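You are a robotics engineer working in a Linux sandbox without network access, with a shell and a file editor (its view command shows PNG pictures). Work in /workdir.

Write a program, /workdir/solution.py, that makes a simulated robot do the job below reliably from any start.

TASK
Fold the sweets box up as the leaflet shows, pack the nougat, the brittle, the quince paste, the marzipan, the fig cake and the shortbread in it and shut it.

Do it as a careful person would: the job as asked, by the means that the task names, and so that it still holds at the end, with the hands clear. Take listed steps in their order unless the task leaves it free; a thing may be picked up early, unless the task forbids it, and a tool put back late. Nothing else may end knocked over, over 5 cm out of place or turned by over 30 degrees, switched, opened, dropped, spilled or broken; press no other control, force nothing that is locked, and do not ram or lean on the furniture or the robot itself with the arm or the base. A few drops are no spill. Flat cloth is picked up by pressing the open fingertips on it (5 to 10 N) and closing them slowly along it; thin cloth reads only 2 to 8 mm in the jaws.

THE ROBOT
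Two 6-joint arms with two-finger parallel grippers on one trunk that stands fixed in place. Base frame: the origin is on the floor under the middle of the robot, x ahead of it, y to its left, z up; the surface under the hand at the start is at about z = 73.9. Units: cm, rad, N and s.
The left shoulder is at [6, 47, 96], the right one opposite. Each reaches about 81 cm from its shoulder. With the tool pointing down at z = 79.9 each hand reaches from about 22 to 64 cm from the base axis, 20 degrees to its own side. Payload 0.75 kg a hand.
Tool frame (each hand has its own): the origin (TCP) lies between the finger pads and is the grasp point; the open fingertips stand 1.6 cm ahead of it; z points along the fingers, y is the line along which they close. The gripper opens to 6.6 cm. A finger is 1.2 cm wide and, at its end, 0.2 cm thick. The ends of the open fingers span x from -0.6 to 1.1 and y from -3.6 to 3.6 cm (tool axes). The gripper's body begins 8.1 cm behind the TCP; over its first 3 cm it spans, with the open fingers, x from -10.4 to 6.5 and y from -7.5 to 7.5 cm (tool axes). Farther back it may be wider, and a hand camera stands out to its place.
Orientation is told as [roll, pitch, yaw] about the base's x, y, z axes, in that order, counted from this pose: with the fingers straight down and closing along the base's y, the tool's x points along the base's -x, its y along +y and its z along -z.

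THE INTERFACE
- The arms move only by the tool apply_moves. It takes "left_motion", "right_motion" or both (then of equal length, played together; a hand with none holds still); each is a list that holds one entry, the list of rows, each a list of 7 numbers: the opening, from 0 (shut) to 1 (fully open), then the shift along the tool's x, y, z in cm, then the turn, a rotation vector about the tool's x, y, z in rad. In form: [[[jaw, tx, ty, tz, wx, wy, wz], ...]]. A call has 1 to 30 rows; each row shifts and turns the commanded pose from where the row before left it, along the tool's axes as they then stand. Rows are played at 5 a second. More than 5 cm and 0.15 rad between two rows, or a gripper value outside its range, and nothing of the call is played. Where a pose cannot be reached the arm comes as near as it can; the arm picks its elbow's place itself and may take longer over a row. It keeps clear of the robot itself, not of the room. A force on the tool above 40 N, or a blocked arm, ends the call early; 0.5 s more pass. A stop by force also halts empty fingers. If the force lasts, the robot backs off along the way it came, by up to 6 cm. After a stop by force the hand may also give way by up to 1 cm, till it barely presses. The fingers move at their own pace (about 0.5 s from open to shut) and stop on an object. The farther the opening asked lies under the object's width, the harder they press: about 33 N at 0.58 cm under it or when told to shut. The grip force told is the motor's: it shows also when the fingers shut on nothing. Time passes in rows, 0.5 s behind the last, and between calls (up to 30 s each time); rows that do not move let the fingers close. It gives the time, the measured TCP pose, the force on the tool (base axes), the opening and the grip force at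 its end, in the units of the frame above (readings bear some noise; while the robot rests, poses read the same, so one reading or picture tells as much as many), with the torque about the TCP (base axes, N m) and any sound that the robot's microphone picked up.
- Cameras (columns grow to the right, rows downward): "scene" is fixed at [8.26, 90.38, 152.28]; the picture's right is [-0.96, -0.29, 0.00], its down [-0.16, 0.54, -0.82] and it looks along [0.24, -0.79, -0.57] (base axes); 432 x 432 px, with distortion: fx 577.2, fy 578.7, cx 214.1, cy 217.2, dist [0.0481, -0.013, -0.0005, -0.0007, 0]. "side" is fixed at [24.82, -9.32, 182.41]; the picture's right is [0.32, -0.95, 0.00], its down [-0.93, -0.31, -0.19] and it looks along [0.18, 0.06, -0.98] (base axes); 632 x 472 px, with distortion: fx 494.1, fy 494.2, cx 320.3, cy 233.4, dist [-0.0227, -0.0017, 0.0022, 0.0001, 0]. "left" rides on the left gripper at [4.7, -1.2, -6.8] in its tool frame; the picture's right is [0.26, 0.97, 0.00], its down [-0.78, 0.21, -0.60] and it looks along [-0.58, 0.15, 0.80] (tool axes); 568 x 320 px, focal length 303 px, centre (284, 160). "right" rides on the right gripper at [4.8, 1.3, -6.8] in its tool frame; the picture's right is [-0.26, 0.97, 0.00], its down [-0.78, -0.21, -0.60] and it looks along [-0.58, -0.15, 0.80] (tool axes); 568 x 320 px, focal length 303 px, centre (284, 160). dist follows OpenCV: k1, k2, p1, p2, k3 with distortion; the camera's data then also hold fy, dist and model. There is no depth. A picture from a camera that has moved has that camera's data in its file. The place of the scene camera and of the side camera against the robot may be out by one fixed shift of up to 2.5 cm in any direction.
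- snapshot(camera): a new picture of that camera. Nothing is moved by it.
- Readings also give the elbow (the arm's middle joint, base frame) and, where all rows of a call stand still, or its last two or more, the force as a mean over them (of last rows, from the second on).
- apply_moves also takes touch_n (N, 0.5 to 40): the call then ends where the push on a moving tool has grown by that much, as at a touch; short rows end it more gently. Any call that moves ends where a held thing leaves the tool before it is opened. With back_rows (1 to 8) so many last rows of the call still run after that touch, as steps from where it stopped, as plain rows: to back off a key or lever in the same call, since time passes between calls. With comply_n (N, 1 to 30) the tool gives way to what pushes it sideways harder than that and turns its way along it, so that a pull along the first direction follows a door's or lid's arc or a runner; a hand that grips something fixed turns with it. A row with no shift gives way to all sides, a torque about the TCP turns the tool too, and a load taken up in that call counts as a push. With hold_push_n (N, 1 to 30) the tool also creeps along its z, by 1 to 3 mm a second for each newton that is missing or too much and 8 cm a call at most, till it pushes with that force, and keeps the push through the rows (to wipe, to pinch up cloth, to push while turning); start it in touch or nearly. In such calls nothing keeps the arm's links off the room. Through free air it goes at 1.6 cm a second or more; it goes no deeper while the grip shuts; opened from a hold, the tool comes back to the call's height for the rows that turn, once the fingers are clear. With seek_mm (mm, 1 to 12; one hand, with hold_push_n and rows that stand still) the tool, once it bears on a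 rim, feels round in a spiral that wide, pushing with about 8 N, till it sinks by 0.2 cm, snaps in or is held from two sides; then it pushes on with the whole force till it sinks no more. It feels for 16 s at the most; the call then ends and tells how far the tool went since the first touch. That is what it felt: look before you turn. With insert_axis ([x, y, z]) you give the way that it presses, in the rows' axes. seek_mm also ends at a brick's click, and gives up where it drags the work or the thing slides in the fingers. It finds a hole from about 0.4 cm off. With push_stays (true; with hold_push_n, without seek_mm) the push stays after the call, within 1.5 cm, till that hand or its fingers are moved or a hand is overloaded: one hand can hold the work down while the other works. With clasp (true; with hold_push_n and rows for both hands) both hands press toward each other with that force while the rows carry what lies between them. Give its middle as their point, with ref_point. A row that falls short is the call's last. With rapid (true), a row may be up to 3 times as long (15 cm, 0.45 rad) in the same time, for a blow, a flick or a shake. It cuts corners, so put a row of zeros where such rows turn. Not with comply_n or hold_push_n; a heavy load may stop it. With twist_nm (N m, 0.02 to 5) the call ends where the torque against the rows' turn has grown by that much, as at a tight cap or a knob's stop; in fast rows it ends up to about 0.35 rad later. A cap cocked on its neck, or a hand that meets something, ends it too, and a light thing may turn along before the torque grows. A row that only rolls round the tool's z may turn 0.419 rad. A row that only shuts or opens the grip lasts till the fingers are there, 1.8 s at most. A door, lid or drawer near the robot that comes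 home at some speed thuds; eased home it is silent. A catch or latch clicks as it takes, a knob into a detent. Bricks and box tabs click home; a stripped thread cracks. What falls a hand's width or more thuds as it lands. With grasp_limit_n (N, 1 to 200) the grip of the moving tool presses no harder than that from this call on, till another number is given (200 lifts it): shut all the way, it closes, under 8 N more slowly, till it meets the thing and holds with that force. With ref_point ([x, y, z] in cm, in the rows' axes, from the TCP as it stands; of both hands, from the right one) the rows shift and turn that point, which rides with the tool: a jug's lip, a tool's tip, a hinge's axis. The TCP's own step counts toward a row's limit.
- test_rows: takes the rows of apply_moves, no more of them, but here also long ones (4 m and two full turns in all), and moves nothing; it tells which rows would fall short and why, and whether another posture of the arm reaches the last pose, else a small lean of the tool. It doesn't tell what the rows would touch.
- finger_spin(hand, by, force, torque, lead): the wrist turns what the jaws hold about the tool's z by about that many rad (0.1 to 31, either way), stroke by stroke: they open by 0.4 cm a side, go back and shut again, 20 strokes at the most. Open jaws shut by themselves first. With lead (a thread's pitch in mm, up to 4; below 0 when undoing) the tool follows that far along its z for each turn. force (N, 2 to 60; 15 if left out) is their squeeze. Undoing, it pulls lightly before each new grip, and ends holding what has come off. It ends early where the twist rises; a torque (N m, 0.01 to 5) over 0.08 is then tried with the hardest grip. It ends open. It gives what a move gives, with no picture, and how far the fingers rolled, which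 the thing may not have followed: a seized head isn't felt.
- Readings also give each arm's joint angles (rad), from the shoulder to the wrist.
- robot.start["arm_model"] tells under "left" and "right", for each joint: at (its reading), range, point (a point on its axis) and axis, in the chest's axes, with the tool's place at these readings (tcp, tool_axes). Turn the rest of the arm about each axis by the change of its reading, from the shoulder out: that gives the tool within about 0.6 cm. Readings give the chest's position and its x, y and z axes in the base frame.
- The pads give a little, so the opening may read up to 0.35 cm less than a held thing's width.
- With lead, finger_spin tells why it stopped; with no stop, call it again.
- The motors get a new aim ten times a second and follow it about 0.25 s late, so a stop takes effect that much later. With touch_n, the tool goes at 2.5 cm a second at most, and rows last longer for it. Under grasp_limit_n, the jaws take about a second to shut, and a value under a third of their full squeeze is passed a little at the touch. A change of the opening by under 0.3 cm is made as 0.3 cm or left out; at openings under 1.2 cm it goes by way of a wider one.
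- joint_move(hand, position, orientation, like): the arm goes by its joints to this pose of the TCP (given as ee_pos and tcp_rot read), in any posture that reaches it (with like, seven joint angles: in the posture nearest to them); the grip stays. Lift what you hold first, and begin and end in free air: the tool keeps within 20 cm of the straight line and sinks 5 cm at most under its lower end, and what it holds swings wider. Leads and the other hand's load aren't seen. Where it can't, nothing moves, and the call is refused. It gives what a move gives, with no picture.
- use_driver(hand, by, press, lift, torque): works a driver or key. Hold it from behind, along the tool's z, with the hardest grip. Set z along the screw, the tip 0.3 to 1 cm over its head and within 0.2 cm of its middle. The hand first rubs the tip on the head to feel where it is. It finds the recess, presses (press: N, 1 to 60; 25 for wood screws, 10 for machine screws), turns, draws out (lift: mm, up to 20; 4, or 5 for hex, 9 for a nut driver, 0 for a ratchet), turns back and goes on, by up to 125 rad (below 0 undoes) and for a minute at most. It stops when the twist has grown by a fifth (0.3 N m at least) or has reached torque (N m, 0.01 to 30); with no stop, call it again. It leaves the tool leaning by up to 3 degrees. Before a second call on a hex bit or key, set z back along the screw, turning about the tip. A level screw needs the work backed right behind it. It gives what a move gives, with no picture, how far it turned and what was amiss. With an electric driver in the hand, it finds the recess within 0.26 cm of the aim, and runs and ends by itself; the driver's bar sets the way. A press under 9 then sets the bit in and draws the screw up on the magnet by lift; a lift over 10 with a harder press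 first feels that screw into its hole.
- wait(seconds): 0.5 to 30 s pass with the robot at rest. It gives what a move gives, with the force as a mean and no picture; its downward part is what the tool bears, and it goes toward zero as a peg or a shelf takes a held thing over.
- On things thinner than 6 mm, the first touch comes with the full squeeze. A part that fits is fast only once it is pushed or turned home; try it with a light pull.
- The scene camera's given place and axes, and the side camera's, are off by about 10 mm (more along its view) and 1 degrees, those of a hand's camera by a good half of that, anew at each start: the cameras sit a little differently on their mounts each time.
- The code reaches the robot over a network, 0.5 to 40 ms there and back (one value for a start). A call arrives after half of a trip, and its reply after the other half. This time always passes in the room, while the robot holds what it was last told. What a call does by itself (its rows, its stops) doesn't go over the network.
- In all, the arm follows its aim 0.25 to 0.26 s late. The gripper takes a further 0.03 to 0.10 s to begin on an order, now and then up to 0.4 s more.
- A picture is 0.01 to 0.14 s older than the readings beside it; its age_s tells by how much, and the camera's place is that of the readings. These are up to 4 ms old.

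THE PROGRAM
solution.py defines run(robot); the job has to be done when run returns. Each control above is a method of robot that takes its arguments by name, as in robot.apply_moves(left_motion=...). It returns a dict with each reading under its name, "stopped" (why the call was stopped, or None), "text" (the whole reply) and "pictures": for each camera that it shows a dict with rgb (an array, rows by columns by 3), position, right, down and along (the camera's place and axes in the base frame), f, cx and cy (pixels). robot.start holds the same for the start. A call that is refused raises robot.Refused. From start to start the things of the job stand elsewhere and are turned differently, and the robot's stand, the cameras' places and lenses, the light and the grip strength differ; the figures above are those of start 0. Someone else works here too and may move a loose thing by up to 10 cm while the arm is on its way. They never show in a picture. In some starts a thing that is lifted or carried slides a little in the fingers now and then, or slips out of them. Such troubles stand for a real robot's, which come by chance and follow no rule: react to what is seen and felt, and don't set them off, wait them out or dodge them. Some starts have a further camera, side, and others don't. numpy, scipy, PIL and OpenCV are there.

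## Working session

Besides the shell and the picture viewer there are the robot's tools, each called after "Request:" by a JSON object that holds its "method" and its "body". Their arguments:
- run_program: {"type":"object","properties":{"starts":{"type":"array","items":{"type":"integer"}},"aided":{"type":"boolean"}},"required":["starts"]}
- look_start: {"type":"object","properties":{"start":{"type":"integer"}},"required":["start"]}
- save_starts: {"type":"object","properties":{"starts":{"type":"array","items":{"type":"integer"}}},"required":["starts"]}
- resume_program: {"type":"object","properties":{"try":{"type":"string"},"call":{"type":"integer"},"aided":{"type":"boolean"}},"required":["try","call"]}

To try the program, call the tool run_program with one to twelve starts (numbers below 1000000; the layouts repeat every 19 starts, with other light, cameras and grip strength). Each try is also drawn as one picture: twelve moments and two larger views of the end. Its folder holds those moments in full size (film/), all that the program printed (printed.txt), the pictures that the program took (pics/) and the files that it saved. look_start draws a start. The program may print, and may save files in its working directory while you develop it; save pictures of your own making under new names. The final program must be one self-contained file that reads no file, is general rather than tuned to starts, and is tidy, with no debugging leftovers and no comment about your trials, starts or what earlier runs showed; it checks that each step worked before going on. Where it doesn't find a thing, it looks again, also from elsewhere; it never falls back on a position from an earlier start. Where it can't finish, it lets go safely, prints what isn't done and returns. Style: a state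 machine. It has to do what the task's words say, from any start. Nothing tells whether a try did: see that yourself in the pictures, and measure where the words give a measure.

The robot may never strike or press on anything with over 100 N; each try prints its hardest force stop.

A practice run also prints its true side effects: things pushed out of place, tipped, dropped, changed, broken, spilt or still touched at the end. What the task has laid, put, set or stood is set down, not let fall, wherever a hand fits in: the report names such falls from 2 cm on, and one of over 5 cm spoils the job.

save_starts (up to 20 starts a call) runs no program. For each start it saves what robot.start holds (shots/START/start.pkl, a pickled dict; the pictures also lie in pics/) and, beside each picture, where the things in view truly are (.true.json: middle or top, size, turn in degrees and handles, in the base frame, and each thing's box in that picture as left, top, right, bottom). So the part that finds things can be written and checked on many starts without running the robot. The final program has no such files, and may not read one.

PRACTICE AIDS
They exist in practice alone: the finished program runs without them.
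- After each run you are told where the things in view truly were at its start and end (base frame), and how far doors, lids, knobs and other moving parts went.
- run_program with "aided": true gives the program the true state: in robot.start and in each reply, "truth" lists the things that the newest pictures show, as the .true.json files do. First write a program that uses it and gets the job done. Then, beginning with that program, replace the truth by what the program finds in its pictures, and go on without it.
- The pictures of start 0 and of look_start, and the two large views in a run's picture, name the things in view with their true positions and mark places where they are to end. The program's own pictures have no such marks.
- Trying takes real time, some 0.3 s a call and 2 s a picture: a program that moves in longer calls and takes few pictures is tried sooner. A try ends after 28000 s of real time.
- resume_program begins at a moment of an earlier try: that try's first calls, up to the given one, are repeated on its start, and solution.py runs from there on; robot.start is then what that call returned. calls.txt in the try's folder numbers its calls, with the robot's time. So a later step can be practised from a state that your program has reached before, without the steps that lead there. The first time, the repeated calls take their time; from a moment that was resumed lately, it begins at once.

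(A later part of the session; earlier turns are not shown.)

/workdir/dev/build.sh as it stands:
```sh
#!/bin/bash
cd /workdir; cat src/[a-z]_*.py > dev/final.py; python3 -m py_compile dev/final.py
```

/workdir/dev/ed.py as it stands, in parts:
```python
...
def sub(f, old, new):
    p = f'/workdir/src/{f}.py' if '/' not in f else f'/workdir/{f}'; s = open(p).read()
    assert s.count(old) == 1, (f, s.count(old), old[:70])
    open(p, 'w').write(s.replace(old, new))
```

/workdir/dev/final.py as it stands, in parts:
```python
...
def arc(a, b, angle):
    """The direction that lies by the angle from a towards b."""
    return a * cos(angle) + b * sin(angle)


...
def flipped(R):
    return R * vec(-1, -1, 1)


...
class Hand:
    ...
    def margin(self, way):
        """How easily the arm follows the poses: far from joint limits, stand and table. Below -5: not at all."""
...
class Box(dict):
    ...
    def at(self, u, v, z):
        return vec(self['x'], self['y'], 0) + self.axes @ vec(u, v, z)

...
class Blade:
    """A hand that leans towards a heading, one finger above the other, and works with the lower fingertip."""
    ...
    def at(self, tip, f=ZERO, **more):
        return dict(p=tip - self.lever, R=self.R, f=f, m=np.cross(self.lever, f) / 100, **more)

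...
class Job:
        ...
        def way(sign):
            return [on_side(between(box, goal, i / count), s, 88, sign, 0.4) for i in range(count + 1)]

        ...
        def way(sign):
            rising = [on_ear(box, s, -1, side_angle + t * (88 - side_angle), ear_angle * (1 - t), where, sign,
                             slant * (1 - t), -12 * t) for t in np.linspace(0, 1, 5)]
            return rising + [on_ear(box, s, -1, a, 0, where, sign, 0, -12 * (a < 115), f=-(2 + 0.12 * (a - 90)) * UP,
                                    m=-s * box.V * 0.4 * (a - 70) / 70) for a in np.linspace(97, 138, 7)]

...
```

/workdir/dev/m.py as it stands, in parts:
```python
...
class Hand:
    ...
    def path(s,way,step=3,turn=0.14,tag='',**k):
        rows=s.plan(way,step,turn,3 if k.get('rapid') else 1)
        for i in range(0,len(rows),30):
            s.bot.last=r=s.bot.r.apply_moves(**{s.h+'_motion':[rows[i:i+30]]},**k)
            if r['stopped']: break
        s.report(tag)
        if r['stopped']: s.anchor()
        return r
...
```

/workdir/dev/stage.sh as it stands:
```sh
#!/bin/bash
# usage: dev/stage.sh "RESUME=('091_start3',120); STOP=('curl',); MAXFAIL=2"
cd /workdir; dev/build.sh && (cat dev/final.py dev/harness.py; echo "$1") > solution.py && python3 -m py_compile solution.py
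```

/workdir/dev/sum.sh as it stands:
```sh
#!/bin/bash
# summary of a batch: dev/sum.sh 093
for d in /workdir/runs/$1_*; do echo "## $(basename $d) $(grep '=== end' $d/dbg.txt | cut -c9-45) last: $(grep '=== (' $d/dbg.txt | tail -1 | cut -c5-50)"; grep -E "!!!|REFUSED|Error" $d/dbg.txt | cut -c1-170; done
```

```bash
cd /workdir; cat dev/ed.py; python3 - <<'E'
import sys; sys.path.insert(0,'dev')
from ed import sub
sub('d_job',"p=box.at(-2, v, z) + half, R=flipped(blade.R), jaw","p=box.at(-4.5, v, z) + half, R=blade.R, jaw")
sub('d_job',"Blade(right, arc(box.V, -box.U, 10), 58), box.at(7, 11.2, 5.3)","Blade(right, arc(box.V, -box.U, 18), 58), box.at(8.3, 11.2, 5.3)")
sub('d_job',"if hand.margin(way(option)) < 0.2:","if hand.margin(way(option)) < 0.06:")
E
dev/build.sh; cd dev; time python3 dry.py 3 2>&1 | tail -50
```

```text
"""tiny edit helper: from ed import *; sub('d_job', old, new)"""
def sub(f, old, new):
    p = f'/workdir/src/{f}.py' if '/' not in f else f'/workdir/{f}'; s = open(p).read()
    assert s.count(old) == 1, (f, s.count(old), old[:70])
    open(p, 'w').write(s.replace(old, new))
('survey',) 31 s 14 pics 0.1 cpu
('bring', 'near side') 20 s 2 pics 0.2 cpu
('raise_ear', 'near') 48 s 2 pics 0.3 cpu
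('fold_side', 'near') 25 s 1 pics 0.1 cpu
('turn_ear', 'near', 'back') 23 s 1 pics 0.1 cpu
('turn_ear', 'near', 'front') 29 s 2 pics 0.2 cpu
('bring', 'far side') 15 s 1 pics 0.1 cpu
('raise_ear', 'far') 48 s 2 pics 0.3 cpu
('fold_side', 'far') 25 s 1 pics 0.2 cpu
('turn_ear', 'far', 'back') 23 s 1 pics 0.2 cpu
('turn_ear', 'far', 'front') 29 s 2 pics 0.3 cpu
('bring', 'curling') 15 s 1 pics 0.1 cpu
('tip',) 20 s 1 pics 0.2 cpu
('curl',) 33 s 1 pics 0.2 cpu
('crease',) 24 s 1 pics 0.3 cpu
('bring', 'front') 0 s 0 pics 0.0 cpu
('roll_in',) 39 s 1 pics 0.3 cpu
('click',) 12 s 0 pics 0.1 cpu
('bring', 'lid') 15 s 2 pics 0.1 cpu
('raise_lid', 'flat') 26 s 2 pics 0.2 cpu
('lift_wing', 'far wing') 20 s 1 pics 0.2 cpu
('lift_wing', 'near wing') 20 s 1 pics 0.2 cpu
('press', 'flap') 23 s 1 pics 0.1 cpu
('press', 'far wing') 22 s 1 pics 0.1 cpu
('press', 'near wing') 22 s 1 pics 0.1 cpu
('raise_lid', 'folded') 18 s 1 pics 0.2 cpu
('pack', 'nougat') 26 s 5 pics 0.5 cpu
('pack', 'brittle') 20 s 3 pics 0.5 cpu
('pack', 'quince paste') 20 s 3 pics 0.5 cpu
('pack', 'marzipan') 21 s 3 pics 0.3 cpu
('pack', 'fig cake') 19 s 3 pics 0.3 cpu
('pack', 'shortbread') 20 s 3 pics 0.3 cpu
('shut',) 36 s 1 pics 0.3 cpu
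('check',) 4 s 1 pics 0.0 cpu
3 [ 37. -13.   0.] sim 792 calls 486 pics 66
real	0m9.023s
user	0m8.153s
sys	0m0.271s
```

```bash
cd /workdir; grep -n "roll_in" runs/099_start12/dbg.txt | head -3; awk '/=== \(.roll_in/{f=1} f{print} /=== \(.click/{exit}' runs/099_start12/dbg.txt | cut -c1-200 | head -120
```

```text
282:=== ('roll_in',) call 276 sim 433 real 1087 at 17:31:21 pics 41
288:282 440s roll_in.hold_floor r[-1.8 -2.4  0.6]e[0.2 0.1 0. ] F[ 0  1 12] j0.0 
289:283 441s roll_in.hold_floor r[-1.9 -2.5  0.6]e[0.1 0.  0. ] F[ 2  4 13] j0.0 
=== ('roll_in',) call 276 sim 433 real 1087 at 17:31:21 pics 41
277 434s hover.rise r[-11.6  12.5  25.3]e[-0.1 -0.  -0.1] F[3 7 0] j0.0 
278 436s jump.swing r[-2.1 -2.4 18.4] F[ 4  3 -1] j0.0 
279 437s hold_floor.hover r[-1.9 -2.4  4.6]e[0.1 0.1 0.1] F[1 1 2] j0.0 
280 438s hover.trim r[-2.2 -2.5  4.4]e[-0.2  0.  -0.1] F[-2 -1  2] j0.0 
281 439s hover.trim r[-1.9 -2.4  4.6]e[0.1 0.1 0. ] F[-2  0  1] j0.0 
282 440s roll_in.hold_floor r[-1.8 -2.4  0.6]e[0.2 0.1 0. ] F[ 0  1 12] j0.0 
283 441s roll_in.hold_floor r[-1.9 -2.5  0.6]e[0.1 0.  0. ] F[ 2  4 13] j0.0 
284 442s jump.swing l[-3.2 13.8 12. ] F[-3  3  1] j6.58 
285 444s roll_in.hover l[-3.  13.8  4. ]e[ 0.  -0.2  0.1] F[-2  3  3] j6.58 
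286 444s hover.trim l[-2.9 13.7  4. ]e[ 0.1 -0.2  0.1] F[ 1 -1  2] j6.58 
287 445s hover.trim l[-3.  14.   3.7]e[-0.   0.  -0.1] F[ 1 -1  2] j6.58 
288 450s _run_code.roll_in l[-3.2  8.6  5.3]e[-0.2 -0.2  0.3] F[-3  4 11] j3.74 
289 451s _run_code.roll_in l[-3.1  8.9  5.3]e[-0.1  0.   0. ] F[-4  1 14] j3.78 
290 453s _run_code.roll_in l[-3.1  8.8  5.3]e[-0.1  0.   0.1] F[-3  2 15] j3.74 
291 454s _run_code.roll_in l[-3.1  9.   4.7]e[-0.1  0.2 -0.5] F[-2  1 15] j3.74 
292 455s _run_code.roll_in l[-3.1  8.9  4.4]e[-0.1  0.1 -0. ] F[-4  5 19] j3.5 
293 456s _run_code.roll_in l[-3.1  8.9  4. ]e[-0.1  0.  -0. ] F[-1 -3 19] j3.5 
294 457s _run_code.roll_in l[-3.1  9.1  3.8]e[-0.1  0.   0. ] F[ 2 -8 18] j3.29 
295 458s _run_code.roll_in l[-3.1  9.1  3.3]e[-0.1 -0.  -0.2] F[  4 -12  16] j3.08 
296 459s _run_code.roll_in l[-3.1  9.2  2.7]e[-0.1 -0.1 -0.2] F[ 0 -6 16] j2.76 
297 460s _run_code.roll_in l[-3.4  9.8  0.9]e[-0.4  0.5 -1.5] F[ 2 -9  5] j2.69 
298 462s _run_code.roll_in l[-3.5 10.   0.4]e[-0.5  0.7 -0.7] F[-3  1 23] j2.59 
299 466s _run_code.roll_in l[-3.6  9.8  1.7]e[-0.6  0.1 -1.3] F[  4 -14  -5] j0.8 
300 468s _run_code.roll_in r[ 3.2 -2.6  8.7]e[ 0.2 -0.1  0.1] F[ 0  2 -3] j0.0 
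301 471s _run_code.roll_in r[ 6.1 11.2  7.4]e[ 0.1 -0.1  0.3] F[-3 -3  2] j0.0 
302 472s roll_in.trim r[ 6.3 11.3  7.3]e[ 0.3 -0.   0.1] F[2 0 2] j0.0 
303 473s roll_in.trim r[ 6.1 11.2  7. ]e[ 0.1 -0.1 -0.1] F[1 1 2] j0.0 
304 474s roll_in.press r[ 6.  11.3  5.8]e[0.  0.1 0.4] F[ 4  6 21] j0.0 
305 476s _run_code.roll_in r[ 5.9 11.3  5.7]e[-0.1  0.   0.4] F[ 4  6 33] j0.0 
306 476s _run_code.roll_in l[-3.3 10.2  2.4]e[-0.3  0.4 -0.6] F[-2  6  0] j1.4 stopped in row 1 (right hand): the force on the tool passed its limit at 40 N (the readings are from after the stop); the
!!! roll_in: apply_moves ended early: stopped in row 1 (right hand): the force on the tool passed its limit at 40 N (the readings are from after the stop); the commanded pose is now the measured one
307 478s let_go.release r[ 5.8 11.5  6.2]e[-0.1  3.5 -1.9] F[0 1 1] j1.44 stopped in row 2 (left hand): the held thing left the tool; the commanded pose is now the measured one stopped in row 2 (left 
308 479s let_go.release r[5.9 8.3 8.6]e[0.  0.3 0.5] F[ 4  4 -3] j1.5 
309 481s let_go.rise r[ 6.   7.9 24.6]e[ 0.1 -0.1  0.6] F[ 1  1 -3] j1.5 
310 482s let_go.swing r[ 5.9  7.9 24.5] F[ 0 -1  2] j1.5 
311 483s let_go.release l[-3.1 10.1  6.8]e[ 0.1 -0.   0.3] F[ 1  0 -3] j2.83 
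312 485s let_go.rise l[-4.  11.2 16.2]e[-0.7  1.1 -3.8] F[-3  6 -1] j2.8 stopped in row 5 (left hand): the force on the tool passed its limit at 40 N (the readings are from after the stop) (hand on th
313 486s let_go.swing l[-4.1 11.4 15.8] F[-4  8 -2] j2.8 
=== ('roll_in',) call 313 sim 486 real 1233 at 17:33:47 pics 41
314 487s picture.rise r[ 7.3  8.  28.9]e[-0.1  0.   0. ] F[ 0  0 -3] j6.61 
- joint_move REFUSED it found no way there; nothing moved
- joint_move REFUSED it found no way there; nothing moved
315 490s jump.swing r[-14.9  14.3  32.2] F[-2 -8 -4] j6.61 
   fit 316 q0.43 n75 d14.4 x=35.3 y=-14.4 y=-5.0 fw=65.7 iw=74.8 | TRUE [33.8, -9.5] 3.0 t30 fw=57 wt=35 iw=72 ns=80 nfe=83 nbe=92 fs=80 ffe=82
   fit 316 q0.36 n58 d29.2 x=35.0 y=-18.2 y=-4.4 fw=23.9 iw=76.2 | TRUE [33.8, -9.5] 3.0 t30 fw=57 wt=35 iw=72 ns=80 nfe=83 nbe=92 fs=80 ffe=82
317 492s jump.swing r[-16.    3.8  25.5] F[1 5 0] j6.61 
   fit 318 q0.39 n76 d15.0 x=35.9 y=-13.7 y=-6.6 fw=24.9 iw=74.9 | TRUE [33.8, -9.5] 3.0 t30 fw=57 wt=35 iw=72 ns=80 nfe=83 nbe=92 fs=80 ffe=82
   fit 318 q0.28 n36 d60.0 x=42.4 y=-4.8 y=-28.6 fw=24.9 iw=74.9 | TRUE [33.8, -9.5] 3.0 t30 fw=57 wt=35 iw=72 ns=80 nfe=83 nbe=92 fs=80 ffe=82
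- joint_move REFUSED it found no way there; nothing moved
- joint_move REFUSED it found no way there; nothing moved
- joint_move REFUSED it found no way there; nothing moved
319 494s jump.swing r[-19.  -11.6  25.8] F[1 2 2] j6.61 
   fit 320 q0.45 n84 d3.9 x=34.3 y=-12.7 y=3.0 fw=13.7 iw=58.5 | TRUE [33.7, -8.1] 3.0 t0 fw=51 wt=35 iw=72 ns=80 nfe=83 nbe=92 fs=79 ffe=81
   fit 320 q0.86 n190 d5.5 x=34.3 y=-7.7 y=3.7 fw=48.6 iw=106.0 | TRUE [33.7, -8.1] 3.0 t0 fw=51 wt=35 iw=72 ns=80 nfe=83 nbe=92 fs=79 ffe=81
321 496s hover.rise r[-20.4 -16.4  25.8]e[ 0.  -0.1  0.3] F[1 3 0] j3.99 
322 498s jump.swing r[11.4 -1.1 11.8] F[-7 -7  0] j3.99 
323 499s pinch.hover r[11.2 -1.   6.8]e[-0.2 -0.  -0.2] F[0 0 2] j3.99 
324 500s hover.trim r[11.4 -0.9  7. ]e[-0.1  0.1 -0. ] F[-7 -7  0] j3.99 
325 500s hover.trim r[11.3 -1.1  6.4]e[-0.1 -0.1 -0.6] F[ 9  9 -2] j3.99 
326 503s take_side.pinch r[10.7 -1.2  1.8]e[ 0.2 -0.2 -0.3] F[0 1 5] j0.17 
327 506s bring.take_side r[ 9.4 -7.2  2.2]e[-0.1 -0.  -0.4] F[ 5  4 -2] j0.17 
328 506s take_side.trim r[ 9.5 -7.2  2.5]e[-0.  0. -0.] F[ 0  1 -4] j0.17 
329 508s bring.release r[10.6 -1.1  9.7]e[ 0.1 -0.1  0.1] F[ 1  0 -2] j3.99 
330 510s picture.rise r[10.5 -1.3 22.9]e[ 0.  -0.3  0.1] F[ 1  0 -2] j6.58 
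331 513s jump.swing r[ -7.9 -20.5  25.9] F[2 4 2] j6.58 
   fit 332 q0.92 n196 d0.2 x=33.9 y=-13.4 y=0.2 | TRUE [33.6, -13.6] 0.0 t0 fw=50 wt=34 iw=72 l=-1 ns=80 nfe=83 ffe=81
333 514s hover.rise r[ -7.8 -20.4  25.9]e[-0.1 -0.2  0.4] F[0 1 0] j0.0 
334 517s jump.swing r[-1.9 -2.7 18.3] F[-2 -3  0] j0.0 
335 518s hold_floor.hover r[-1.9 -2.5  4.9]e[ 0.1 -0.   0.4] F[0 0 2] j0.0 
336 519s hover.trim r[-1.9 -2.5  4.7]e[ 0.1 -0.   0.1] F[-1  0  2] j0.0 
337 520s hover.trim r[-2.1 -2.5  4.6]e[-0.1  0.   0. ] F[-2 -2  0] j0.0 
338 521s roll_in.hold_floor r[-1.8 -2.5  0.6]e[0.2 0.  0. ] F[ 2  1 11] j0.0 
339 522s roll_in.hold_floor r[-1.9 -2.5  0.6]e[0.1 0.  0. ] F[ 3  6 17] j0.0 
340 523s hover.rise l[-3.8 11.  16.1]e[ 0.1  0.2 -0.2] F[0 1 0] j6.58 
341 525s jump.swing l[-2.9 14.1 11.7] F[ 4 -4 -2] j6.58 
342 526s roll_in.hover l[-2.9 14.   3.9]e[0.1 0.1 0. ] F[-1  2  2] j6.58 
343 527s hover.trim l[-2.9 14.   3.8]e[ 0.1 -0.  -0. ] F[2 0 2] j6.58 
344 528s hover.trim l[-3.1 14.   3.7]e[-0.1  0.  -0.2] F[ 2 -3 -4] j6.58 
345 534s _run_code.roll_in l[-3.3  8.8  5. ]e[-0.3 -0.1 -0.1] F[-3  5  8] j3.64 
346 535s _run_code.roll_in l[-3.3  9.   4.5]e[-0.3  0.2 -0.4] F[-3  1 10] j3.67 
347 536s _run_code.roll_in l[-3.3 10.   2.7]e[-0.3  1.1 -1.7] F[-4  4  2] j3.64 
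348 537s _run_code.roll_in l[-3.4 10.3  0.5]e[-0.4  1.  -2. ] F[-3  1  3] j2.66 
349 538s _run_code.roll_in l[-3.4 10.2  0.4]e[-0.4  0.9 -0.7] F[-9 15 23] j2.42 
350 543s _run_code.roll_in l[-3.7  9.7  1.5]e[-0.7 -0.  -1.5] F[  4 -12  -7] j0.8 
351 544s _run_code.roll_in r[ 2.8 -2.5  8.4]e[-0.2  0.  -0.1] F[ 0  1 -3] j0.0 
352 548s _run_code.roll_in r[ 5.9 11.2  6.9]e[-0.1 -0.1 -0.3] F[-2 -3  2] j0.0 
353 548s roll_in.trim r[ 6.  11.3  7.1]e[-0.   0.  -0.1] F[ 0  0 -2] j0.0 
354 549s roll_in.trim r[ 5.9 11.3  7. ]e[-0.1  0.  -0.1] F[ 4  3 -4] j0.0 
355 551s roll_in.press r[ 6.  11.2  5.8]e[ 0.  -0.1  0.4] F[ 3  5 21] j0.0 
356 552s _run_code.roll_in r[ 6.  11.   5.7]e[-0.  -0.3  0.4] F[ 4  6 30] j0.0 
357 554s _run_code.roll_in l[-3.4  9.5  1.9]e[-0.4 -0.2 -1.1] F[ 0 -1  1] j1.33 stopped in row 1 (right hand): the force on the tool passed its limit at 40 N (the readings are from after the stop); th
!!! roll_in: apply_moves ended early: stopped in row 1 (right hand): the force on the tool passed its limit at 40 N (the readings are from after the stop); the commanded pose is now the measured one
358 556s let_go.release r[6.  7.9 8.5]e[0.3 0.1 0.5] F[ 4  2 -4] j1.5 
359 557s let_go.rise r[ 5.8  7.5 24.5]e[ 0.1 -0.2  0.5] F[ 0  0 -3] j1.5 
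360 558s let_go.swing r[ 5.7  7.6 24.5] F[1 0 1] j1.5 
361 560s let_go.release l[-3.4  9.3  6.4]e[ 0.1 -0.2  0.5] F[ 2 -5 -2] j2.87 
362 562s let_go.rise l[-4.2 10.6 16.2]e[-0.7  1.1 -3.8] F[ 2 -4  0] j2.87 stopped in row 5 (left hand): the force on the tool passed its limit at 40 N (the readings are from after the stop) (hand on t
363 563s let_go.swing l[-4.2 10.7 16.1] F[ 1 -4  1] j2.87 
=== ('roll_in',) call 363 sim 563 real 1422 at 17:36:55 pics 45
364 564s picture.rise r[ 6.9  7.8 29.3]e[-0.2  0.   0.2] F[ 4  2 -1] j6.61 
- joint_move REFUSED it found no way there; nothing moved
- joint_move REFUSED it found no way there; nothing moved
365 566s jump.swing r[-3.9  2.4 32.5] F[4 4 5] j6.58 stopped (right hand): the arm was blocked (hand on the other arm); the commanded pose is now the measured one the left wrist leant on something, up
!!! roll_in: joint_move ended early: stopped (right hand): the arm was blocked (hand on the other arm); the commanded pose is now the measured one
366 568s let_go.release r[-4.   2.3 32.9]e[-0.2 -0.1  0.4] F[ 3  2 -1] j6.61 
- joint_move REFUSED it found no way there; nothing moved
367 568s let_go.rise l[-2.5 11.5 17. ]e[-0.2 -0.1 -3. ] F[-4  9 -2] j2.8  left hand out of reach, approached as far as the arm can: row 1 (row 1: the arm would meet the other arm; short by 1.7 cm and 
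368 569s let_go.swing l[-2.4 11.6 17. ] F[-1  3  0] j2.8 
=== ('roll_in',) call 368 sim 569 real 1437 at 17:37:11 pics 45
- joint_move REFUSED it found no way there; nothing moved
- joint_move REFUSED it found no way there; nothing moved
369 570s jump.swing r[-3.5  4.1 34.2] F[4 5 5] j6.58 stopped (right hand): the arm was blocked (hand on the other arm); the commanded pose is now the measured one the left wrist leant on something, up
!!! roll_in: joint_move ended early: stopped (right hand): the arm was blocked (hand on the other arm); the commanded pose is now the measured one
370 572s let_go.release r[-3.7  3.8 35. ]e[-0.2 -0.2  0.7] F[5 7 5] j6.61 
- joint_move REFUSED it found no way there; nothing moved
371 573s let_go.rise l[-0.1 12.8 20.1]e[-0.1 -0.1  0.1] F[-4 10 -3] j2.8  left hand out of reach, approached as far as the arm can: row 2 (row 2: the arm would meet the other arm; short by 0.7 cm and 
372 574s let_go.swing l[-0.  12.9 20.2] F[-3  5 -2] j2.8 
373 575s let_go.release r[-3.7  3.7 35.2]e[-0.2 -0.3  1. ] F[3 4 3] j6.61 
- joint_move REFUSED it found no way there; nothing moved
```

```bash
cd /workdir; dev/stage.sh "MAXFAIL=4"
```

```text
(no output)
```

Request:
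{"method": "run_program", "body": {"starts": [5,12,0,16], "aided": true}}

```text
start 5: the program ran to its end; ended at 589 s after 398 calls; force stops 0; side effects: sweets box right dust is still touched; picture: runs/100_start5/film.png
truly, at the start (base frame, cm): sweets box middle [47.1, -24.2, 74.0], turned 159.0 degrees; nougat middle [37.5, 4.8, 74.8], turned -3.0 degrees; sweets box inside top [47.0, -24.4, 74.2], turned 159.0 degrees; brittle middle [39.5, 14.3, 74.8], turned -22.0 degrees; quince paste middle [49.0, 2.0, 74.8], turned -13.0 degrees; marzipan middle [49.0, 9.7, 74.8], turned -10.0 degrees; fig cake middle [57.2, 6.5, 74.8], turned -11.0 degrees; shortbread middle [57.0, 18.2, 74.8], turned 21.0 degrees; sweets box right front ear middle [39.7, -7.8, 74.0], turned to -0.0 degrees (shut 90.0, open 0.0); sweets box right side middle [35.3, -19.8, 74.0], turned to 0.0 degrees (shut 90.0, open 0.0); sweets box right back ear middle [30.9, -31.6, 74.0], turned to 0.0 degrees (shut 90.0, open 0.0); sweets box front wall middle [51.5, -12.4, 74.0], turned to -0.0 degrees (shut 90.0, open 0.0); sweets box inner wall middle [53.4, -7.2, 74.0], turned to 0.0 degrees (shut 90.0, open 0.0); sweets box wall top middle [52.5, -9.8, 74.0], turned to -0.0 degrees (shut 90.0, open 0.0); sweets box back wall middle [42.7, -36.0, 74.0], turned to -0.0 degrees (shut 90.0, open 0.0); sweets box left side middle [58.9, -28.6, 74.0], turned to 0.0 degrees (shut 90.0, open 0.0)
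truly, at the end (base frame, cm): sweets box middle [34.1, 2.7, 75.9], turned 172.0 degrees; nougat middle [31.7, 8.5, 74.8], turned -4.0 degrees; sweets box inside top [34.1, 2.5, 76.0], turned 172.0 degrees; brittle middle [39.5, 14.3, 74.8], turned -22.0 degrees; quince paste middle [49.0, 2.0, 74.8], turned -13.0 degrees; marzipan middle [49.0, 9.7, 74.8], turned -10.0 degrees; fig cake middle [57.2, 6.5, 74.8], turned -11.0 degrees; shortbread middle [57.0, 18.2, 74.8], turned 21.0 degrees; sweets box wall top middle [36.0, 15.7, 81.9], turned to 30.5 degrees (shut 90.0, open 0.0); sweets box inner wall middle [35.7, 14.0, 83.8], turned to 58.0 degrees (shut 90.0, open 0.0); sweets box lid flap middle [29.0, -32.9, 77.6], turned to 0.3 degrees (shut 90.0, open 0.0); sweets box front wall middle [35.8, 14.2, 79.7], turned to 40.3 degrees (shut 90.0, open 0.0); sweets box right front ear middle [27.8, 13.3, 80.7], turned to 81.3 degrees (shut 90.0, open 0.0); sweets box left front ear middle [43.2, 11.1, 80.7], turned to 80.6 degrees (shut 90.0, open 0.0); sweets box left lid wing middle [42.1, -23.4, 76.2], turned to 0.6 degrees (shut 90.0, open 0.0); sweets box lid middle [30.6, -21.4, 76.1], turned to -2.3 degrees (shut 90.0, open 0.0)
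truly, parts that move: sweets box right front ear turns from 90 (shut) to 0 (open) degrees: -0 at the start, -1.6 to 153.7 on the way, 81.3 at the end; sweets box right side turns from 90 (shut) to 0 (open) degrees: 0 at the start, 0 to 135.7 on the way, 79.1 at the end; sweets box right back ear turns from 90 (shut) to 0 (open) degrees: 0 at the start, -0.9 to 162.9 on the way, 92 at the end; sweets box front wall turns from 90 (shut) to 0 (open) degrees: -0 at the start, -3.1 to 91 on the way, 40.3 at the end; sweets box inner wall turns from 90 (shut) to 0 (open) degrees: 0 at the start, 0 to 126.2 on the way, 58 at the end; sweets box wall top turns from 90 (shut) to 0 (open) degrees: -0 at the start, -0.2 to 68.7 on the way, 30.5 at the end; sweets box back wall turns from 90 (shut) to 0 (open) degrees: -0 at the start, -2.2 to 24.8 on the way, 20.3 at the end; sweets box left side turns from 90 (shut) to 0 (open) degrees: 0 at the start, 0 to 135.2 on the way, 79.1 at the end
roll_in: the front has sprung open
roll_in: the box does not look as it should
roll_in: the box does not look as it should
roll_in: the box does not look as it should
Not done: roll_in, click, bring lid, raise_lid flat, lift_wing far wing, lift_wing near wing, press flap, press far wing, press near wing, r

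start 12: the program ran to its end; ended at 557 s after 379 calls; force stops 0; side effects: none; picture: runs/100_start12/film.png
truly, at the start (base frame, cm): sweets box middle [35.3, -22.0, 74.0], turned 168.0 degrees; nougat middle [31.8, 4.2, 74.8], turned -17.0 degrees; sweets box inside top [35.3, -22.2, 74.2], turned 168.0 degrees; brittle middle [30.3, 18.0, 74.8], turned 17.0 degrees; quince paste middle [42.4, 8.6, 74.8], turned 9.0 degrees; marzipan middle [41.8, 17.3, 74.8], turned 0.0 degrees; fig cake middle [51.1, 8.3, 74.8], turned -20.0 degrees; shortbread middle [48.4, 24.9, 74.8], turned 25.0 degrees; sweets box front wall middle [37.9, -9.6, 74.0], turned to -0.0 degrees (shut 90.0, open 0.0); sweets box wall top middle [38.5, -6.9, 74.0], turned to -0.0 degrees (shut 90.0, open 0.0); sweets box right front ear middle [25.6, -6.9, 74.0], turned to -0.0 degrees (shut 90.0, open 0.0); sweets box inner wall middle [39.1, -4.2, 74.0], turned to 0.0 degrees (shut 90.0, open 0.0); sweets box right side middle [23.0, -19.4, 74.0], turned to 0.0 degrees (shut 90.0, open 0.0); sweets box left front ear middle [50.3, -12.1, 74.0], turned to -0.0 degrees (shut 90.0, open 0.0); sweets box left side middle [47.7, -24.6, 74.0], turned to 0.0 degrees (shut 90.0, open 0.0); sweets box back wall middle [32.7, -34.4, 74.0], turned to -0.0 degrees (shut 90.0, open 0.0)
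truly, at the end (base frame, cm): sweets box middle [33.8, 3.7, 76.9], turned 176.0 degrees; nougat middle [32.4, 3.0, 74.8], turned -16.0 degrees; sweets box inside top [33.8, 3.5, 77.0], turned 176.0 degrees; brittle middle [30.3, 18.0, 74.8], turned 17.0 degrees; quince paste middle [42.4, 8.6, 74.8], turned 9.0 degrees; marzipan middle [41.8, 17.3, 74.8], turned 0.0 degrees; fig cake middle [51.1, 8.3, 74.8], turned -20.0 degrees; shortbread middle [48.4, 24.9, 74.8], turned 25.0 degrees; sweets box wall top middle [34.5, 15.1, 84.6], turned to 34.5 degrees (shut 90.0, open 0.0); sweets box front wall middle [34.5, 14.3, 82.0], turned to 52.0 degrees (shut 90.0, open 0.0); sweets box inner wall middle [34.3, 12.7, 85.2], turned to 72.4 degrees (shut 90.0, open 0.0); sweets box right front ear middle [26.6, 13.1, 82.6], turned to 82.6 degrees (shut 90.0, open 0.0); sweets box lid flap middle [31.5, -32.1, 75.9], turned to 0.2 degrees (shut 90.0, open 0.0); sweets box left front ear middle [42.1, 12.1, 82.6], turned to 83.6 degrees (shut 90.0, open 0.0); sweets box lid middle [32.2, -20.5, 75.2], turned to -2.1 degrees (shut 90.0, open 0.0); sweets box right side middle [23.1, 3.7, 79.2], turned to 79.2 degrees (shut 90.0, open 0.0)
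truly, parts that move: sweets box front wall turns from 90 (shut) to 0 (open) degrees: -0 at the start, -1 to 91.3 on the way, 52 at the end; sweets box wall top turns from 90 (shut) to 0 (open) degrees: -0 at the start, -0.2 to 67.9 on the way, 34.5 at the end; sweets box right front ear turns from 90 (shut) to 0 (open) degrees: -0 at the start, -1.3 to 152.2 on the way, 82.6 at the end; sweets box inner wall turns from 90 (shut) to 0 (open) degrees: 0 at the start, 0 to 122.9 on the way, 72.4 at the end; sweets box right side turns from 90 (shut) to 0 (open) degrees: 0 at the start, 0 to 135.3 on the way, 79.2 at the end; sweets box left front ear turns from 90 (shut) to 0 (open) degrees: -0 at the start, -1.1 to 154.9 on the way, 83.6 at the end; sweets box left side turns from 90 (shut) to 0 (open) degrees: 0 at the start, 0 to 135 on the way, 79 at the end; sweets box back wall turns from 90 (shut) to 0 (open) degrees: -0 at the start, -2.7 to 24.8 on the way, 22.1 at the end
roll_in: the front has sprung open
roll_in: the box does not look as it should
roll_in: the box does not look as it should
roll_in: the box does not look as it should
Not done: roll_in, click, bring lid, raise_lid flat, lift_wing far wing, lift_wing near wing, press flap, press far wing, press near wing, r

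start 0: the program ran to its end; ended at 611 s after 395 calls; force stops 0; side effects: none; picture: runs/100_start0/film.png
truly, at the start (base frame, cm): sweets box middle [49.6, -19.9, 74.0], turned 180.0 degrees; nougat middle [29.1, 2.4, 74.8], turned -20.0 degrees; sweets box inside top [49.6, -20.1, 74.2], turned 180.0 degrees; brittle middle [27.6, 17.9, 74.8], turned 23.0 degrees; quince paste middle [33.7, 9.6, 74.8], turned 2.0 degrees; marzipan middle [54.8, 5.8, 74.8], turned 9.0 degrees; fig cake middle [41.9, 7.6, 74.8], turned 12.0 degrees; shortbread middle [58.4, 13.4, 74.8], turned 16.0 degrees; sweets box right side middle [37.0, -19.8, 74.0], turned to 0.0 degrees (shut 90.0, open 0.0); sweets box right front ear middle [37.1, -7.1, 74.0], turned to -0.0 degrees (shut 90.0, open 0.0); sweets box front wall middle [49.7, -7.3, 74.0], turned to -0.0 degrees (shut 90.0, open 0.0); sweets box wall top middle [49.7, -4.5, 74.0], turned to -0.0 degrees (shut 90.0, open 0.0); sweets box right back ear middle [36.9, -32.4, 74.0], turned to 0.0 degrees (shut 90.0, open 0.0); sweets box inner wall middle [49.7, -1.8, 74.0], turned to 0.0 degrees (shut 90.0, open 0.0); sweets box back wall middle [49.5, -32.5, 74.0], turned to -0.0 degrees (shut 90.0, open 0.0); sweets box left side middle [62.2, -20.0, 74.0], turned to 0.0 degrees (shut 90.0, open 0.0)
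truly, at the end (base frame, cm): sweets box middle [34.5, 3.8, 77.4], turned 177.0 degrees; nougat middle [30.1, 1.4, 74.8], turned -1.0 degrees; sweets box inside top [34.5, 3.6, 77.5], turned 177.0 degrees; brittle middle [27.6, 17.9, 74.8], turned 23.0 degrees; quince paste middle [33.7, 9.6, 74.8], turned 2.0 degrees; marzipan middle [54.8, 5.8, 74.8], turned 9.0 degrees; fig cake middle [41.9, 7.6, 74.8], turned 12.0 degrees; shortbread middle [58.4, 13.4, 74.8], turned 16.0 degrees; sweets box wall top middle [35.0, 15.8, 85.5], turned to 28.0 degrees (shut 90.0, open 0.0); sweets box inner wall middle [34.9, 13.7, 87.1], turned to 59.3 degrees (shut 90.0, open 0.0); sweets box front wall middle [34.9, 14.6, 83.0], turned to 41.3 degrees (shut 90.0, open 0.0); sweets box right front ear middle [27.1, 12.7, 83.6], turned to 83.1 degrees (shut 90.0, open 0.0); sweets box lid flap middle [32.9, -31.9, 75.5], turned to 0.3 degrees (shut 90.0, open 0.0); sweets box left front ear middle [42.6, 12.1, 83.6], turned to 81.7 degrees (shut 90.0, open 0.0); sweets box lid middle [33.4, -20.3, 74.9], turned to -1.6 degrees (shut 90.0, open 0.0); sweets box right side middle [23.8, 3.4, 79.7], turned to 79.6 degrees (shut 90.0, open 0.0)
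truly, parts that move: sweets box right side turns from 90 (shut) to 0 (open) degrees: 0 at the start, 0 to 135.8 on the way, 79.6 at the end; sweets box right front ear turns from 90 (shut) to 0 (open) degrees: -0 at the start, -2 to 153.8 on the way, 83.1 at the end; sweets box front wall turns from 90 (shut) to 0 (open) degrees: -0 at the start, -1.4 to 91.3 on the way, 41.3 at the end; sweets box wall top turns from 90 (shut) to 0 (open) degrees: -0 at the start, -0.2 to 60 on the way, 28 at the end; sweets box right back ear turns from 90 (shut) to 0 (open) degrees: 0 at the start, -0.6 to 162.4 on the way, 91.7 at the end; sweets box inner wall turns from 90 (shut) to 0 (open) degrees: 0 at the start, 0 to 126.3 on the way, 59.3 at the end; sweets box back wall turns from 90 (shut) to 0 (open) degrees: -0 at the start, -1.8 to 26.7 on the way, 24 at the end; sweets box left side turns from 90 (shut) to 0 (open) degrees: 0 at the start, 0 to 135.4 on the way, 79.3 at the end
roll_in: apply_moves ended early: stopped in row 3 (left hand): the held thing left the tool; the commanded pose is now the measur
roll_in: apply_moves ended early: stopped in row 1 (left hand): the held thing left the tool; the commanded pose is now the measur
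roll_in: the front has sprung open
roll_in: the box does not look as it should
Not done: roll_in, click, bring lid, raise_lid flat, lift_wing far wing, lift_wing near wing, press flap, press far wing, press near wing, r

start 16: the program ran to its end; ended at 854 s after 529 calls; force stops 0; side effects: none; picture: runs/100_start16/film.png
truly, at the start (base frame, cm): sweets box middle [38.4, -20.3, 74.0], turned -154.0 degrees; nougat middle [30.2, 6.4, 74.8], turned 17.0 degrees; sweets box inside top [38.5, -20.4, 74.2], turned -154.0 degrees; brittle middle [29.3, 17.8, 74.8], turned -11.0 degrees; quince paste middle [41.5, 8.7, 74.8], turned 14.0 degrees; marzipan middle [43.2, 23.0, 74.8], turned 5.0 degrees; fig cake middle [55.5, 5.4, 74.8], turned 12.0 degrees; shortbread middle [56.9, 17.2, 74.8], turned 31.0 degrees; sweets box front wall middle [32.9, -8.9, 74.0], turned to -0.0 degrees (shut 90.0, open 0.0); sweets box wall top middle [31.7, -6.4, 74.0], turned to -0.0 degrees (shut 90.0, open 0.0); sweets box inner wall middle [30.5, -4.0, 74.0], turned to 0.0 degrees (shut 90.0, open 0.0); sweets box left front ear middle [44.2, -3.3, 74.0], turned to -0.0 degrees (shut 90.0, open 0.0); sweets box right front ear middle [21.5, -14.4, 74.0], turned to -0.0 degrees (shut 90.0, open 0.0); sweets box left side middle [49.8, -14.7, 74.0], turned to 0.0 degrees (shut 90.0, open 0.0); sweets box right side middle [27.1, -25.8, 74.0], turned to 0.0 degrees (shut 90.0, open 0.0); sweets box back wall middle [44.0, -31.6, 74.0], turned to -0.0 degrees (shut 90.0, open 0.0)
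truly, at the end (base frame, cm): sweets box middle [32.7, -14.5, 74.0], turned -165.0 degrees; nougat middle [30.2, 6.0, 74.8], turned 18.0 degrees; sweets box inside top [32.7, -14.7, 74.2], turned -165.0 degrees; brittle middle [29.3, 17.8, 74.8], turned -11.0 degrees; quince paste middle [41.5, 8.7, 74.8], turned 14.0 degrees; marzipan middle [43.2, 23.0, 74.8], turned 5.0 degrees; fig cake middle [55.5, 5.4, 74.8], turned 12.0 degrees; shortbread middle [56.9, 17.2, 74.8], turned 31.0 degrees; sweets box lid flap middle [41.2, -47.3, 79.2], turned to 91.0 degrees (shut 90.0, open 0.0); sweets box right lid wing middle [29.6, -40.8, 78.1], turned to 93.2 degrees (shut 90.0, open 0.0); sweets box lid middle [38.9, -38.3, 76.1], turned to -6.3 degrees (shut 90.0, open 0.0); sweets box left lid wing middle [48.2, -36.0, 78.1], turned to 93.3 degrees (shut 90.0, open 0.0); sweets box right back ear middle [27.9, -25.8, 76.6], turned to 91.5 degrees (shut 90.0, open 0.0); sweets box back wall middle [35.8, -26.7, 74.6], turned to 12.4 degrees (shut 90.0, open 0.0); sweets box left back ear middle [42.3, -22.1, 76.5], turned to 91.2 degrees (shut 90.0, open 0.0); sweets box right side middle [22.8, -17.1, 76.5], turned to 88.7 degrees (shut 90.0, open 0.0)
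truly, parts that move: sweets box front wall turns from 90 (shut) to 0 (open) degrees: -0 at the start, -2 to 90.6 on the way, 89.5 at the end; sweets box wall top turns from 90 (shut) to 0 (open) degrees: -0 at the start, -0.2 to 81.3 on the way, 81.2 at the end; sweets box inner wall turns from 90 (shut) to 0 (open) degrees: 0 at the start, 0 to 125.4 on the way, 97.9 at the end; sweets box left front ear turns from 90 (shut) to 0 (open) degrees: -0 at the start, -1.2 to 150.8 on the way, 89.6 at the end; sweets box right front ear turns from 90 (shut) to 0 (open) degrees: -0 at the start, -2.5 to 153 on the way, 89.6 at the end; sweets box left side turns from 90 (shut) to 0 (open) degrees: 0 at the start, 0 to 135.2 on the way, 89.1 at the end; sweets box right side turns from 90 (shut) to 0 (open) degrees: 0 at the start, 0 to 136.1 on the way, 88.7 at the end; sweets box back wall turns from 90 (shut) to 0 (open) degrees: -0 at the start, -1.6 to 26.2 on the way, 12.4 at the end
raise_lid folded: the lid has not stayed up
raise_lid folded: the lid has not stayed up
raise_lid folded: the lid has not stayed up
raise_lid folded: the lid has not stayed up
Not done: raise_lid folded, pack nougat, pack brittle, pack quince paste, pack marzipan, pack fig cake, pack shortbread, shut, check
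```

```bash
cd /workdir; dev/sum.sh 100 | grep -v REFUSED; awk '/=== \(.roll_in/{f=1} f{print} /=== \(.click/{exit}' runs/100_start5/dbg.txt | cut -c1-170 | head -70
```

```text
## 100_start0 call 395 sim 610 real 1592 at 18:41:3 last: ('roll_in',) call 383 sim 598 real 1567 at 18:
!!! roll_in: apply_moves ended early: stopped in row 3 (left hand): the held thing left the tool; the commanded pose is now the measured one
!!! roll_in: apply_moves ended early: stopped in row 1 (left hand): the held thing left the tool; the commanded pose is now the measured one
!!! roll_in: the front has sprung open
!!! roll_in: the box does not look as it should
!!! Not done: roll_in, click, bring lid, raise_lid flat, lift_wing far wing, lift_wing near wing, press flap, press far wing, press near wing, raise_lid folded, pack noug
## 100_start12 call 378 sim 557 real 1473 at 18:39:3 last: ('roll_in',) call 366 sim 545 real 1448 at 18:
!!! roll_in: the front has sprung open
!!! roll_in: the box does not look as it should
!!! roll_in: the box does not look as it should
!!! roll_in: the box does not look as it should
!!! Not done: roll_in, click, bring lid, raise_lid flat, lift_wing far wing, lift_wing near wing, press flap, press far wing, press near wing, raise_lid folded, pack noug
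## 100_start16 call 529 sim 854 real 2167 at 18:51:0 last: ('raise_lid', 'folded') call 503 sim 815 real 
!!! raise_lid folded: the lid has not stayed up
!!! raise_lid folded: the lid has not stayed up
!!! raise_lid folded: the lid has not stayed up
!!! raise_lid folded: the lid has not stayed up
!!! Not done: raise_lid folded, pack nougat, pack brittle, pack quince paste, pack marzipan, pack fig cake, pack shortbread, shut, check
## 100_start5 call 398 sim 589 real 1544 at 18:40:4 last: ('roll_in',) call 386 sim 577 real 1520 at 18:
!!! roll_in: the front has sprung open
!!! roll_in: the box does not look as it should
!!! roll_in: the box does not look as it should
!!! roll_in: the box does not look as it should
!!! Not done: roll_in, click, bring lid, raise_lid flat, lift_wing far wing, lift_wing near wing, press flap, press far wing, press near wing, raise_lid folded, pack noug
=== ('roll_in',) call 315 sim 485 real 1226 at 18:35:23 pics 43
316 487s hover.rise r[-10.   11.7  23.4]e[-0.2 -0.1 -0.1] F[ 1  2 -2] j0.0 
317 488s jump.swing r[-1.9 -2.2 18.3] F[4 4 0] j0.0 
318 490s hold_floor.hover r[-1.6 -2.2  4.9]e[0.4 0.3 0.3] F[1 1 2] j0.0 
319 491s hover.trim r[-1.9 -2.5  4.5]e[ 0.1  0.  -0. ] F[1 1 2] j0.0 
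320 491s hover.trim r[-2.1 -2.5  4.5]e[-0.1  0.  -0.1] F[ 4  2 -4] j0.0 
321 493s roll_in.hold_floor r[-2.2 -2.6  0.5]e[-0.2 -0.1 -0. ] F[-1  1 13] j0.0 
322 494s roll_in.hold_floor r[-2.2 -2.6  0.5]e[-0.2 -0.1 -0. ] F[ 0  2 17] j0.0 
323 495s jump.swing l[-4.7 14.  12.1] F[-3  4  2] j6.6 
324 496s fork.hover l[-4.5 13.9  4.1]e[-0.  -0.1  0.2] F[-1  2  3] j6.6 
325 497s hover.trim l[-4.4 13.9  3.9]e[ 0.1 -0.   0. ] F[ 1 -1  2] j6.6 
326 497s hover.trim l[-4.5 13.9  3.8]e[-0.  -0.1 -0. ] F[ 0 -1  1] j6.6 
327 503s roll_in.fork l[-4.7  8.7  5.4]e[-0.2 -0.2  0.3] F[-2  4 10] j3.73 
328 504s roll_in.fork l[-4.7  8.8  5.5]e[-0.2 -0.   0. ] F[-2  0 14] j3.75 
329 505s roll_in.fork l[-4.7  8.8  5.5]e[-0.2  0.1  0.1] F[-2  1 17] j3.75 
330 506s roll_in.fork l[-4.7  8.8  5.3]e[-0.2  0.   0. ] F[-3  3 17] j3.73 
331 507s roll_in.fork l[-4.7  9.1  4.4]e[-0.2  0.4 -0.6] F[ 2 -7 18] j3.7 
332 508s roll_in.fork l[-4.7  9.   4. ]e[-0.2  0.1 -0. ] F[ 3 -6 21] j3.45 
333 510s roll_in.fork l[-4.7  9.   3.7]e[-0.2  0.   0. ] F[ 2 -7 20] j3.2 
334 511s roll_in.fork l[-4.7  9.1  3.3]e[-0.2 -0.  -0.1] F[ 4 -9 18] j3.0 
335 512s roll_in.fork l[-4.8  9.2  2.6]e[-0.3 -0.1 -0.5] F[  4 -12  16] j2.62 
336 514s roll_in.fork l[-5.2 10.   0.4]e[-0.7  0.7 -1.9] F[ 2 -6  8] j2.65 
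337 515s roll_in.fork l[-5.2  9.9  0.4]e[-0.7  0.6 -0.7] F[-4  8 11] j2.45 
338 517s roll_in.fork l[-5.2  9.7  0.4]e[-0.7 -0.1 -0.6] F[  3 -12  -3] j0.85 
339 519s roll_in.seat_tabs r[ 3.8 -2.5  8.4]e[-0.2 -0.  -0.1] F[ 0  0 -3] j0.0 
340 523s roll_in.seat_tabs r[ 8.  11.2  7. ]e[-0.3 -0.1 -0.2] F[-4 -2  2] j0.0 
341 524s seat_tabs.trim r[ 8.3 11.4  7. ]e[ 0.1  0.1 -0.1] F[-4 -2  2] j0.0 
342 524s seat_tabs.trim r[ 8.2 11.2  7. ]e[-0.  -0.1 -0.2] F[ 4  4 -2] j0.0 
343 526s seat_tabs.press r[ 7.6 11.1  5.4]e[-0.7 -0.2 -0. ] F[-1  4 36] j0.0 
344 527s roll_in.seat_tabs l[-4.7 10.2  0.4]e[-0.2  0.3 -0.6] F[ 4 -8 -4] j0.85 
345 528s seat_tabs.bear r[ 7.6 11.   5.2]e[-0.7 -0.3 -0.3] F[ 1  6 30] j0.0 
346 529s roll_in.seat_tabs l[-4.7 10.2  0.4]e[-0.2  0.4 -0.6] F[ 0  0 -7] j0.85 
347 530s roll_in.seat_tabs l[-4.7 10.2  0.4]e[-0.2  0.4 -0.6] F[-2  4 -5] j0.9 
348 532s roll_in.seat_tabs l[-4.7 10.2  0.4]e[-0.2  0.4 -0.6] F[-1  4 -5] j0.9 
349 533s roll_in.seat_tabs l[-4.7 10.2  0.4]e[-0.2  0.4 -0.6] F[ 4 -6 -3] j0.82 
350 534s roll_in.seat_tabs l[-4.7 10.2  0.4]e[-0.2  0.4 -0.6] F[ 0  0 -5] j0.85 
351 535s roll_in.seat_tabs l[-4.7 10.2  0.4]e[-0.2  0.4 -0.6] F[ 2 -4 -6] j0.88 
352 536s roll_in.seat_tabs l[-4.7 10.2  0.4]e[-0.2  0.4 -0.6] F[-1  0 -5] j0.9 
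353 537s roll_in.seat_tabs l[-4.7 10.2  0.4]e[-0.2  0.4 -0.6] F[ 0  1 -6] j0.9 
354 539s roll_in.seat_tabs l[-4.7 10.2  0.4]e[-0.2  0.4 -0.6] F[ 4 -7 -1] j0.82 
355 541s roll_in.seat_tabs r[ 8.2  3.2 19.3]e[-0.1 -0.  -0.2] F[ 6  3 -3] j0.0 
356 543s roll_in.release l[-4.7 10.2  8.1]e[-0.2  0.4 -0.9] F[ 0 -1 -3] j4.53 
357 545s _run_code.roll_in l[-4.4 26.  12.8]e[ 0.   0.1 -0.2] F[ 2 -5  0] j4.53 
358 546s picture.rise r[ 8.3  3.2 22.4]e[-0.  -0.1 -0.3] F[ 1  1 -3] j6.6 
359 548s jump.swing r[-10.   11.5  23.2] F[ 1  2 -2] j6.6 
   fit 360 q0.09 n25 d20.0 x=32.7 y=-13.8 y=-2.1 fw=85.0 | TRUE [34.0, 2.8] -7.0 t11 fw=40 wt=30 iw=58 ns=79 nfe=81 nbe=92 fs=79 ffe=81
   fit 360 q0.55 n40 d40.0 x=37.5 y=3.0 y=-22.5 fw=85.0 | TRUE [34.0, 2.8] -7.0 t11 fw=40 wt=30 iw=58 ns=79 nfe=81 nbe=92 fs=79 ffe=81
361 549s jump.swing r[-14.2   3.9  23.6] F[2 5 1] j6.6 
   fit 362 q0.15 n34 d2.6 x=32.7 y=-12.7 y=-4.0 fw=78.1 | TRUE [34.0, 2.8] -7.0 t11 fw=40 wt=30 iw=58 ns=79 nfe=81 nbe=92 fs=79 ffe=81
   fit 362 q0.33 n47 d40.0 x=35.1 y=3.0 y=-14.0 fw=85.0 | TRUE [34.0, 2.8] -7.0 t11 fw=40 wt=30 iw=58 ns=79 nfe=81 nbe=92 fs=79 ffe=81
!!! roll_in: the front has sprung open
363 552s jump.swing r[ -1.3 -34.4  24.2] F[5 0 1] j6.6 
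364 554s let_go.release l[-4.5 26.1 16.7]e[-0.1  0.3 -0.3] F[ 0  0 -4] j6.6 
365 554s let_go.rise l[-4.5 26.1 19.7]e[-0.1  0.3 -0.3] F[ 0  0 -3] j6.6 
366 556s jump.swing l[-1.8 49.6 20.3] F[ 3 -2  1] j6.6 
=== ('roll_in',) call 366 sim 556 real 1465 at 18:39:23 pics 45
367 558s jump.swing r[-10.3  11.5  23.5] F[-2 -6 -1] j6.6 
   fit 368 q0.10 n23 d30.0 x=32.4 y=-13.4 y=-4.8 fw=51.0 iw=73.0 | TRUE [34.0, 2.8] -8.0 t11 fw=40 wt=30 iw=58 bw=20 ns=79 nfe=81 nbe=92 fbe=90
   fit 368 q0.53 n40 d60.0 x=36.8 y=3.2 y=-21.1 fw=51.0 iw=73.0 | TRUE [34.0, 2.8] -8.0 t11 fw=40 wt=30 iw=58 bw=20 ns=79 nfe=81 nbe=92 fbe=90
369 559s jump.swing r[-14.2   3.9  23.5] F[2 6 1] j6.6 
   fit 370 q0.18 n42 d3.9 x=32.6 y=-12.5 y=-4.7 fw=47.3 iw=58.7 | TRUE [34.0, 2.8] -8.0 t11 fw=40 wt=30 iw=58 bw=20 ns=79 nfe=81 nbe=92
   fit 370 q0.41 n61 d60.0 x=36.9 y=4.3 y=-22.5 fw=51.0 iw=73.0 | TRUE [34.0, 2.8] -8.0 t11 fw=40 wt=30 iw=58 bw=20 ns=79 nfe=81 nbe=92
371 561s jump.swing r[-7.3  9.7 23.5] F[-3 -5 -2] j6.6 
   fit 372 q0.11 n12 d30.0 x=32.3 y=-13.6 y=-2.8 fw=51.0 iw=73.0 | TRUE [34.0, 2.8] -8.0 t11 fw=40 wt=30 iw=58 bw=20 ns=79 nfe=81 nbe=92 fbe=90
   fit 372 q0.43 n23 d60.0 x=37.6 y=8.4 y=-21.5 fw=51.0 iw=73.0 | TRUE [34.0, 2.8] -8.0 t11 fw=40 wt=30 iw=58 bw=20 ns=79 nfe=81 nbe=92 fbe=90
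373 563s jump.swing r[-17.9 -10.3  23.9] F[2 4 0] j6.6 
   fit 374 q0.19 n39 d15.0 x=32.6 y=-14.3 y=-5.2 fw=35.6 iw=73.0 | TRUE [34.0, 2.8] -8.0 t11 fw=40 wt=30 iw=58 l=-2 nfe=81 nbe=92
   fit 374 q0.25 n70 d6.6 x=36.0 y=2.6 y=-18.4 fw=62.7 iw=29.1 | TRUE [34.0, 2.8] -8.0 t11 fw=40 wt=30 iw=58 l=-2 nfe=81 nbe=92
!!! roll_in: the box does not look as it should
375 566s jump.swing r[ -1.4 -34.4  24.1] F[-4  0 -1] j6.6 
```

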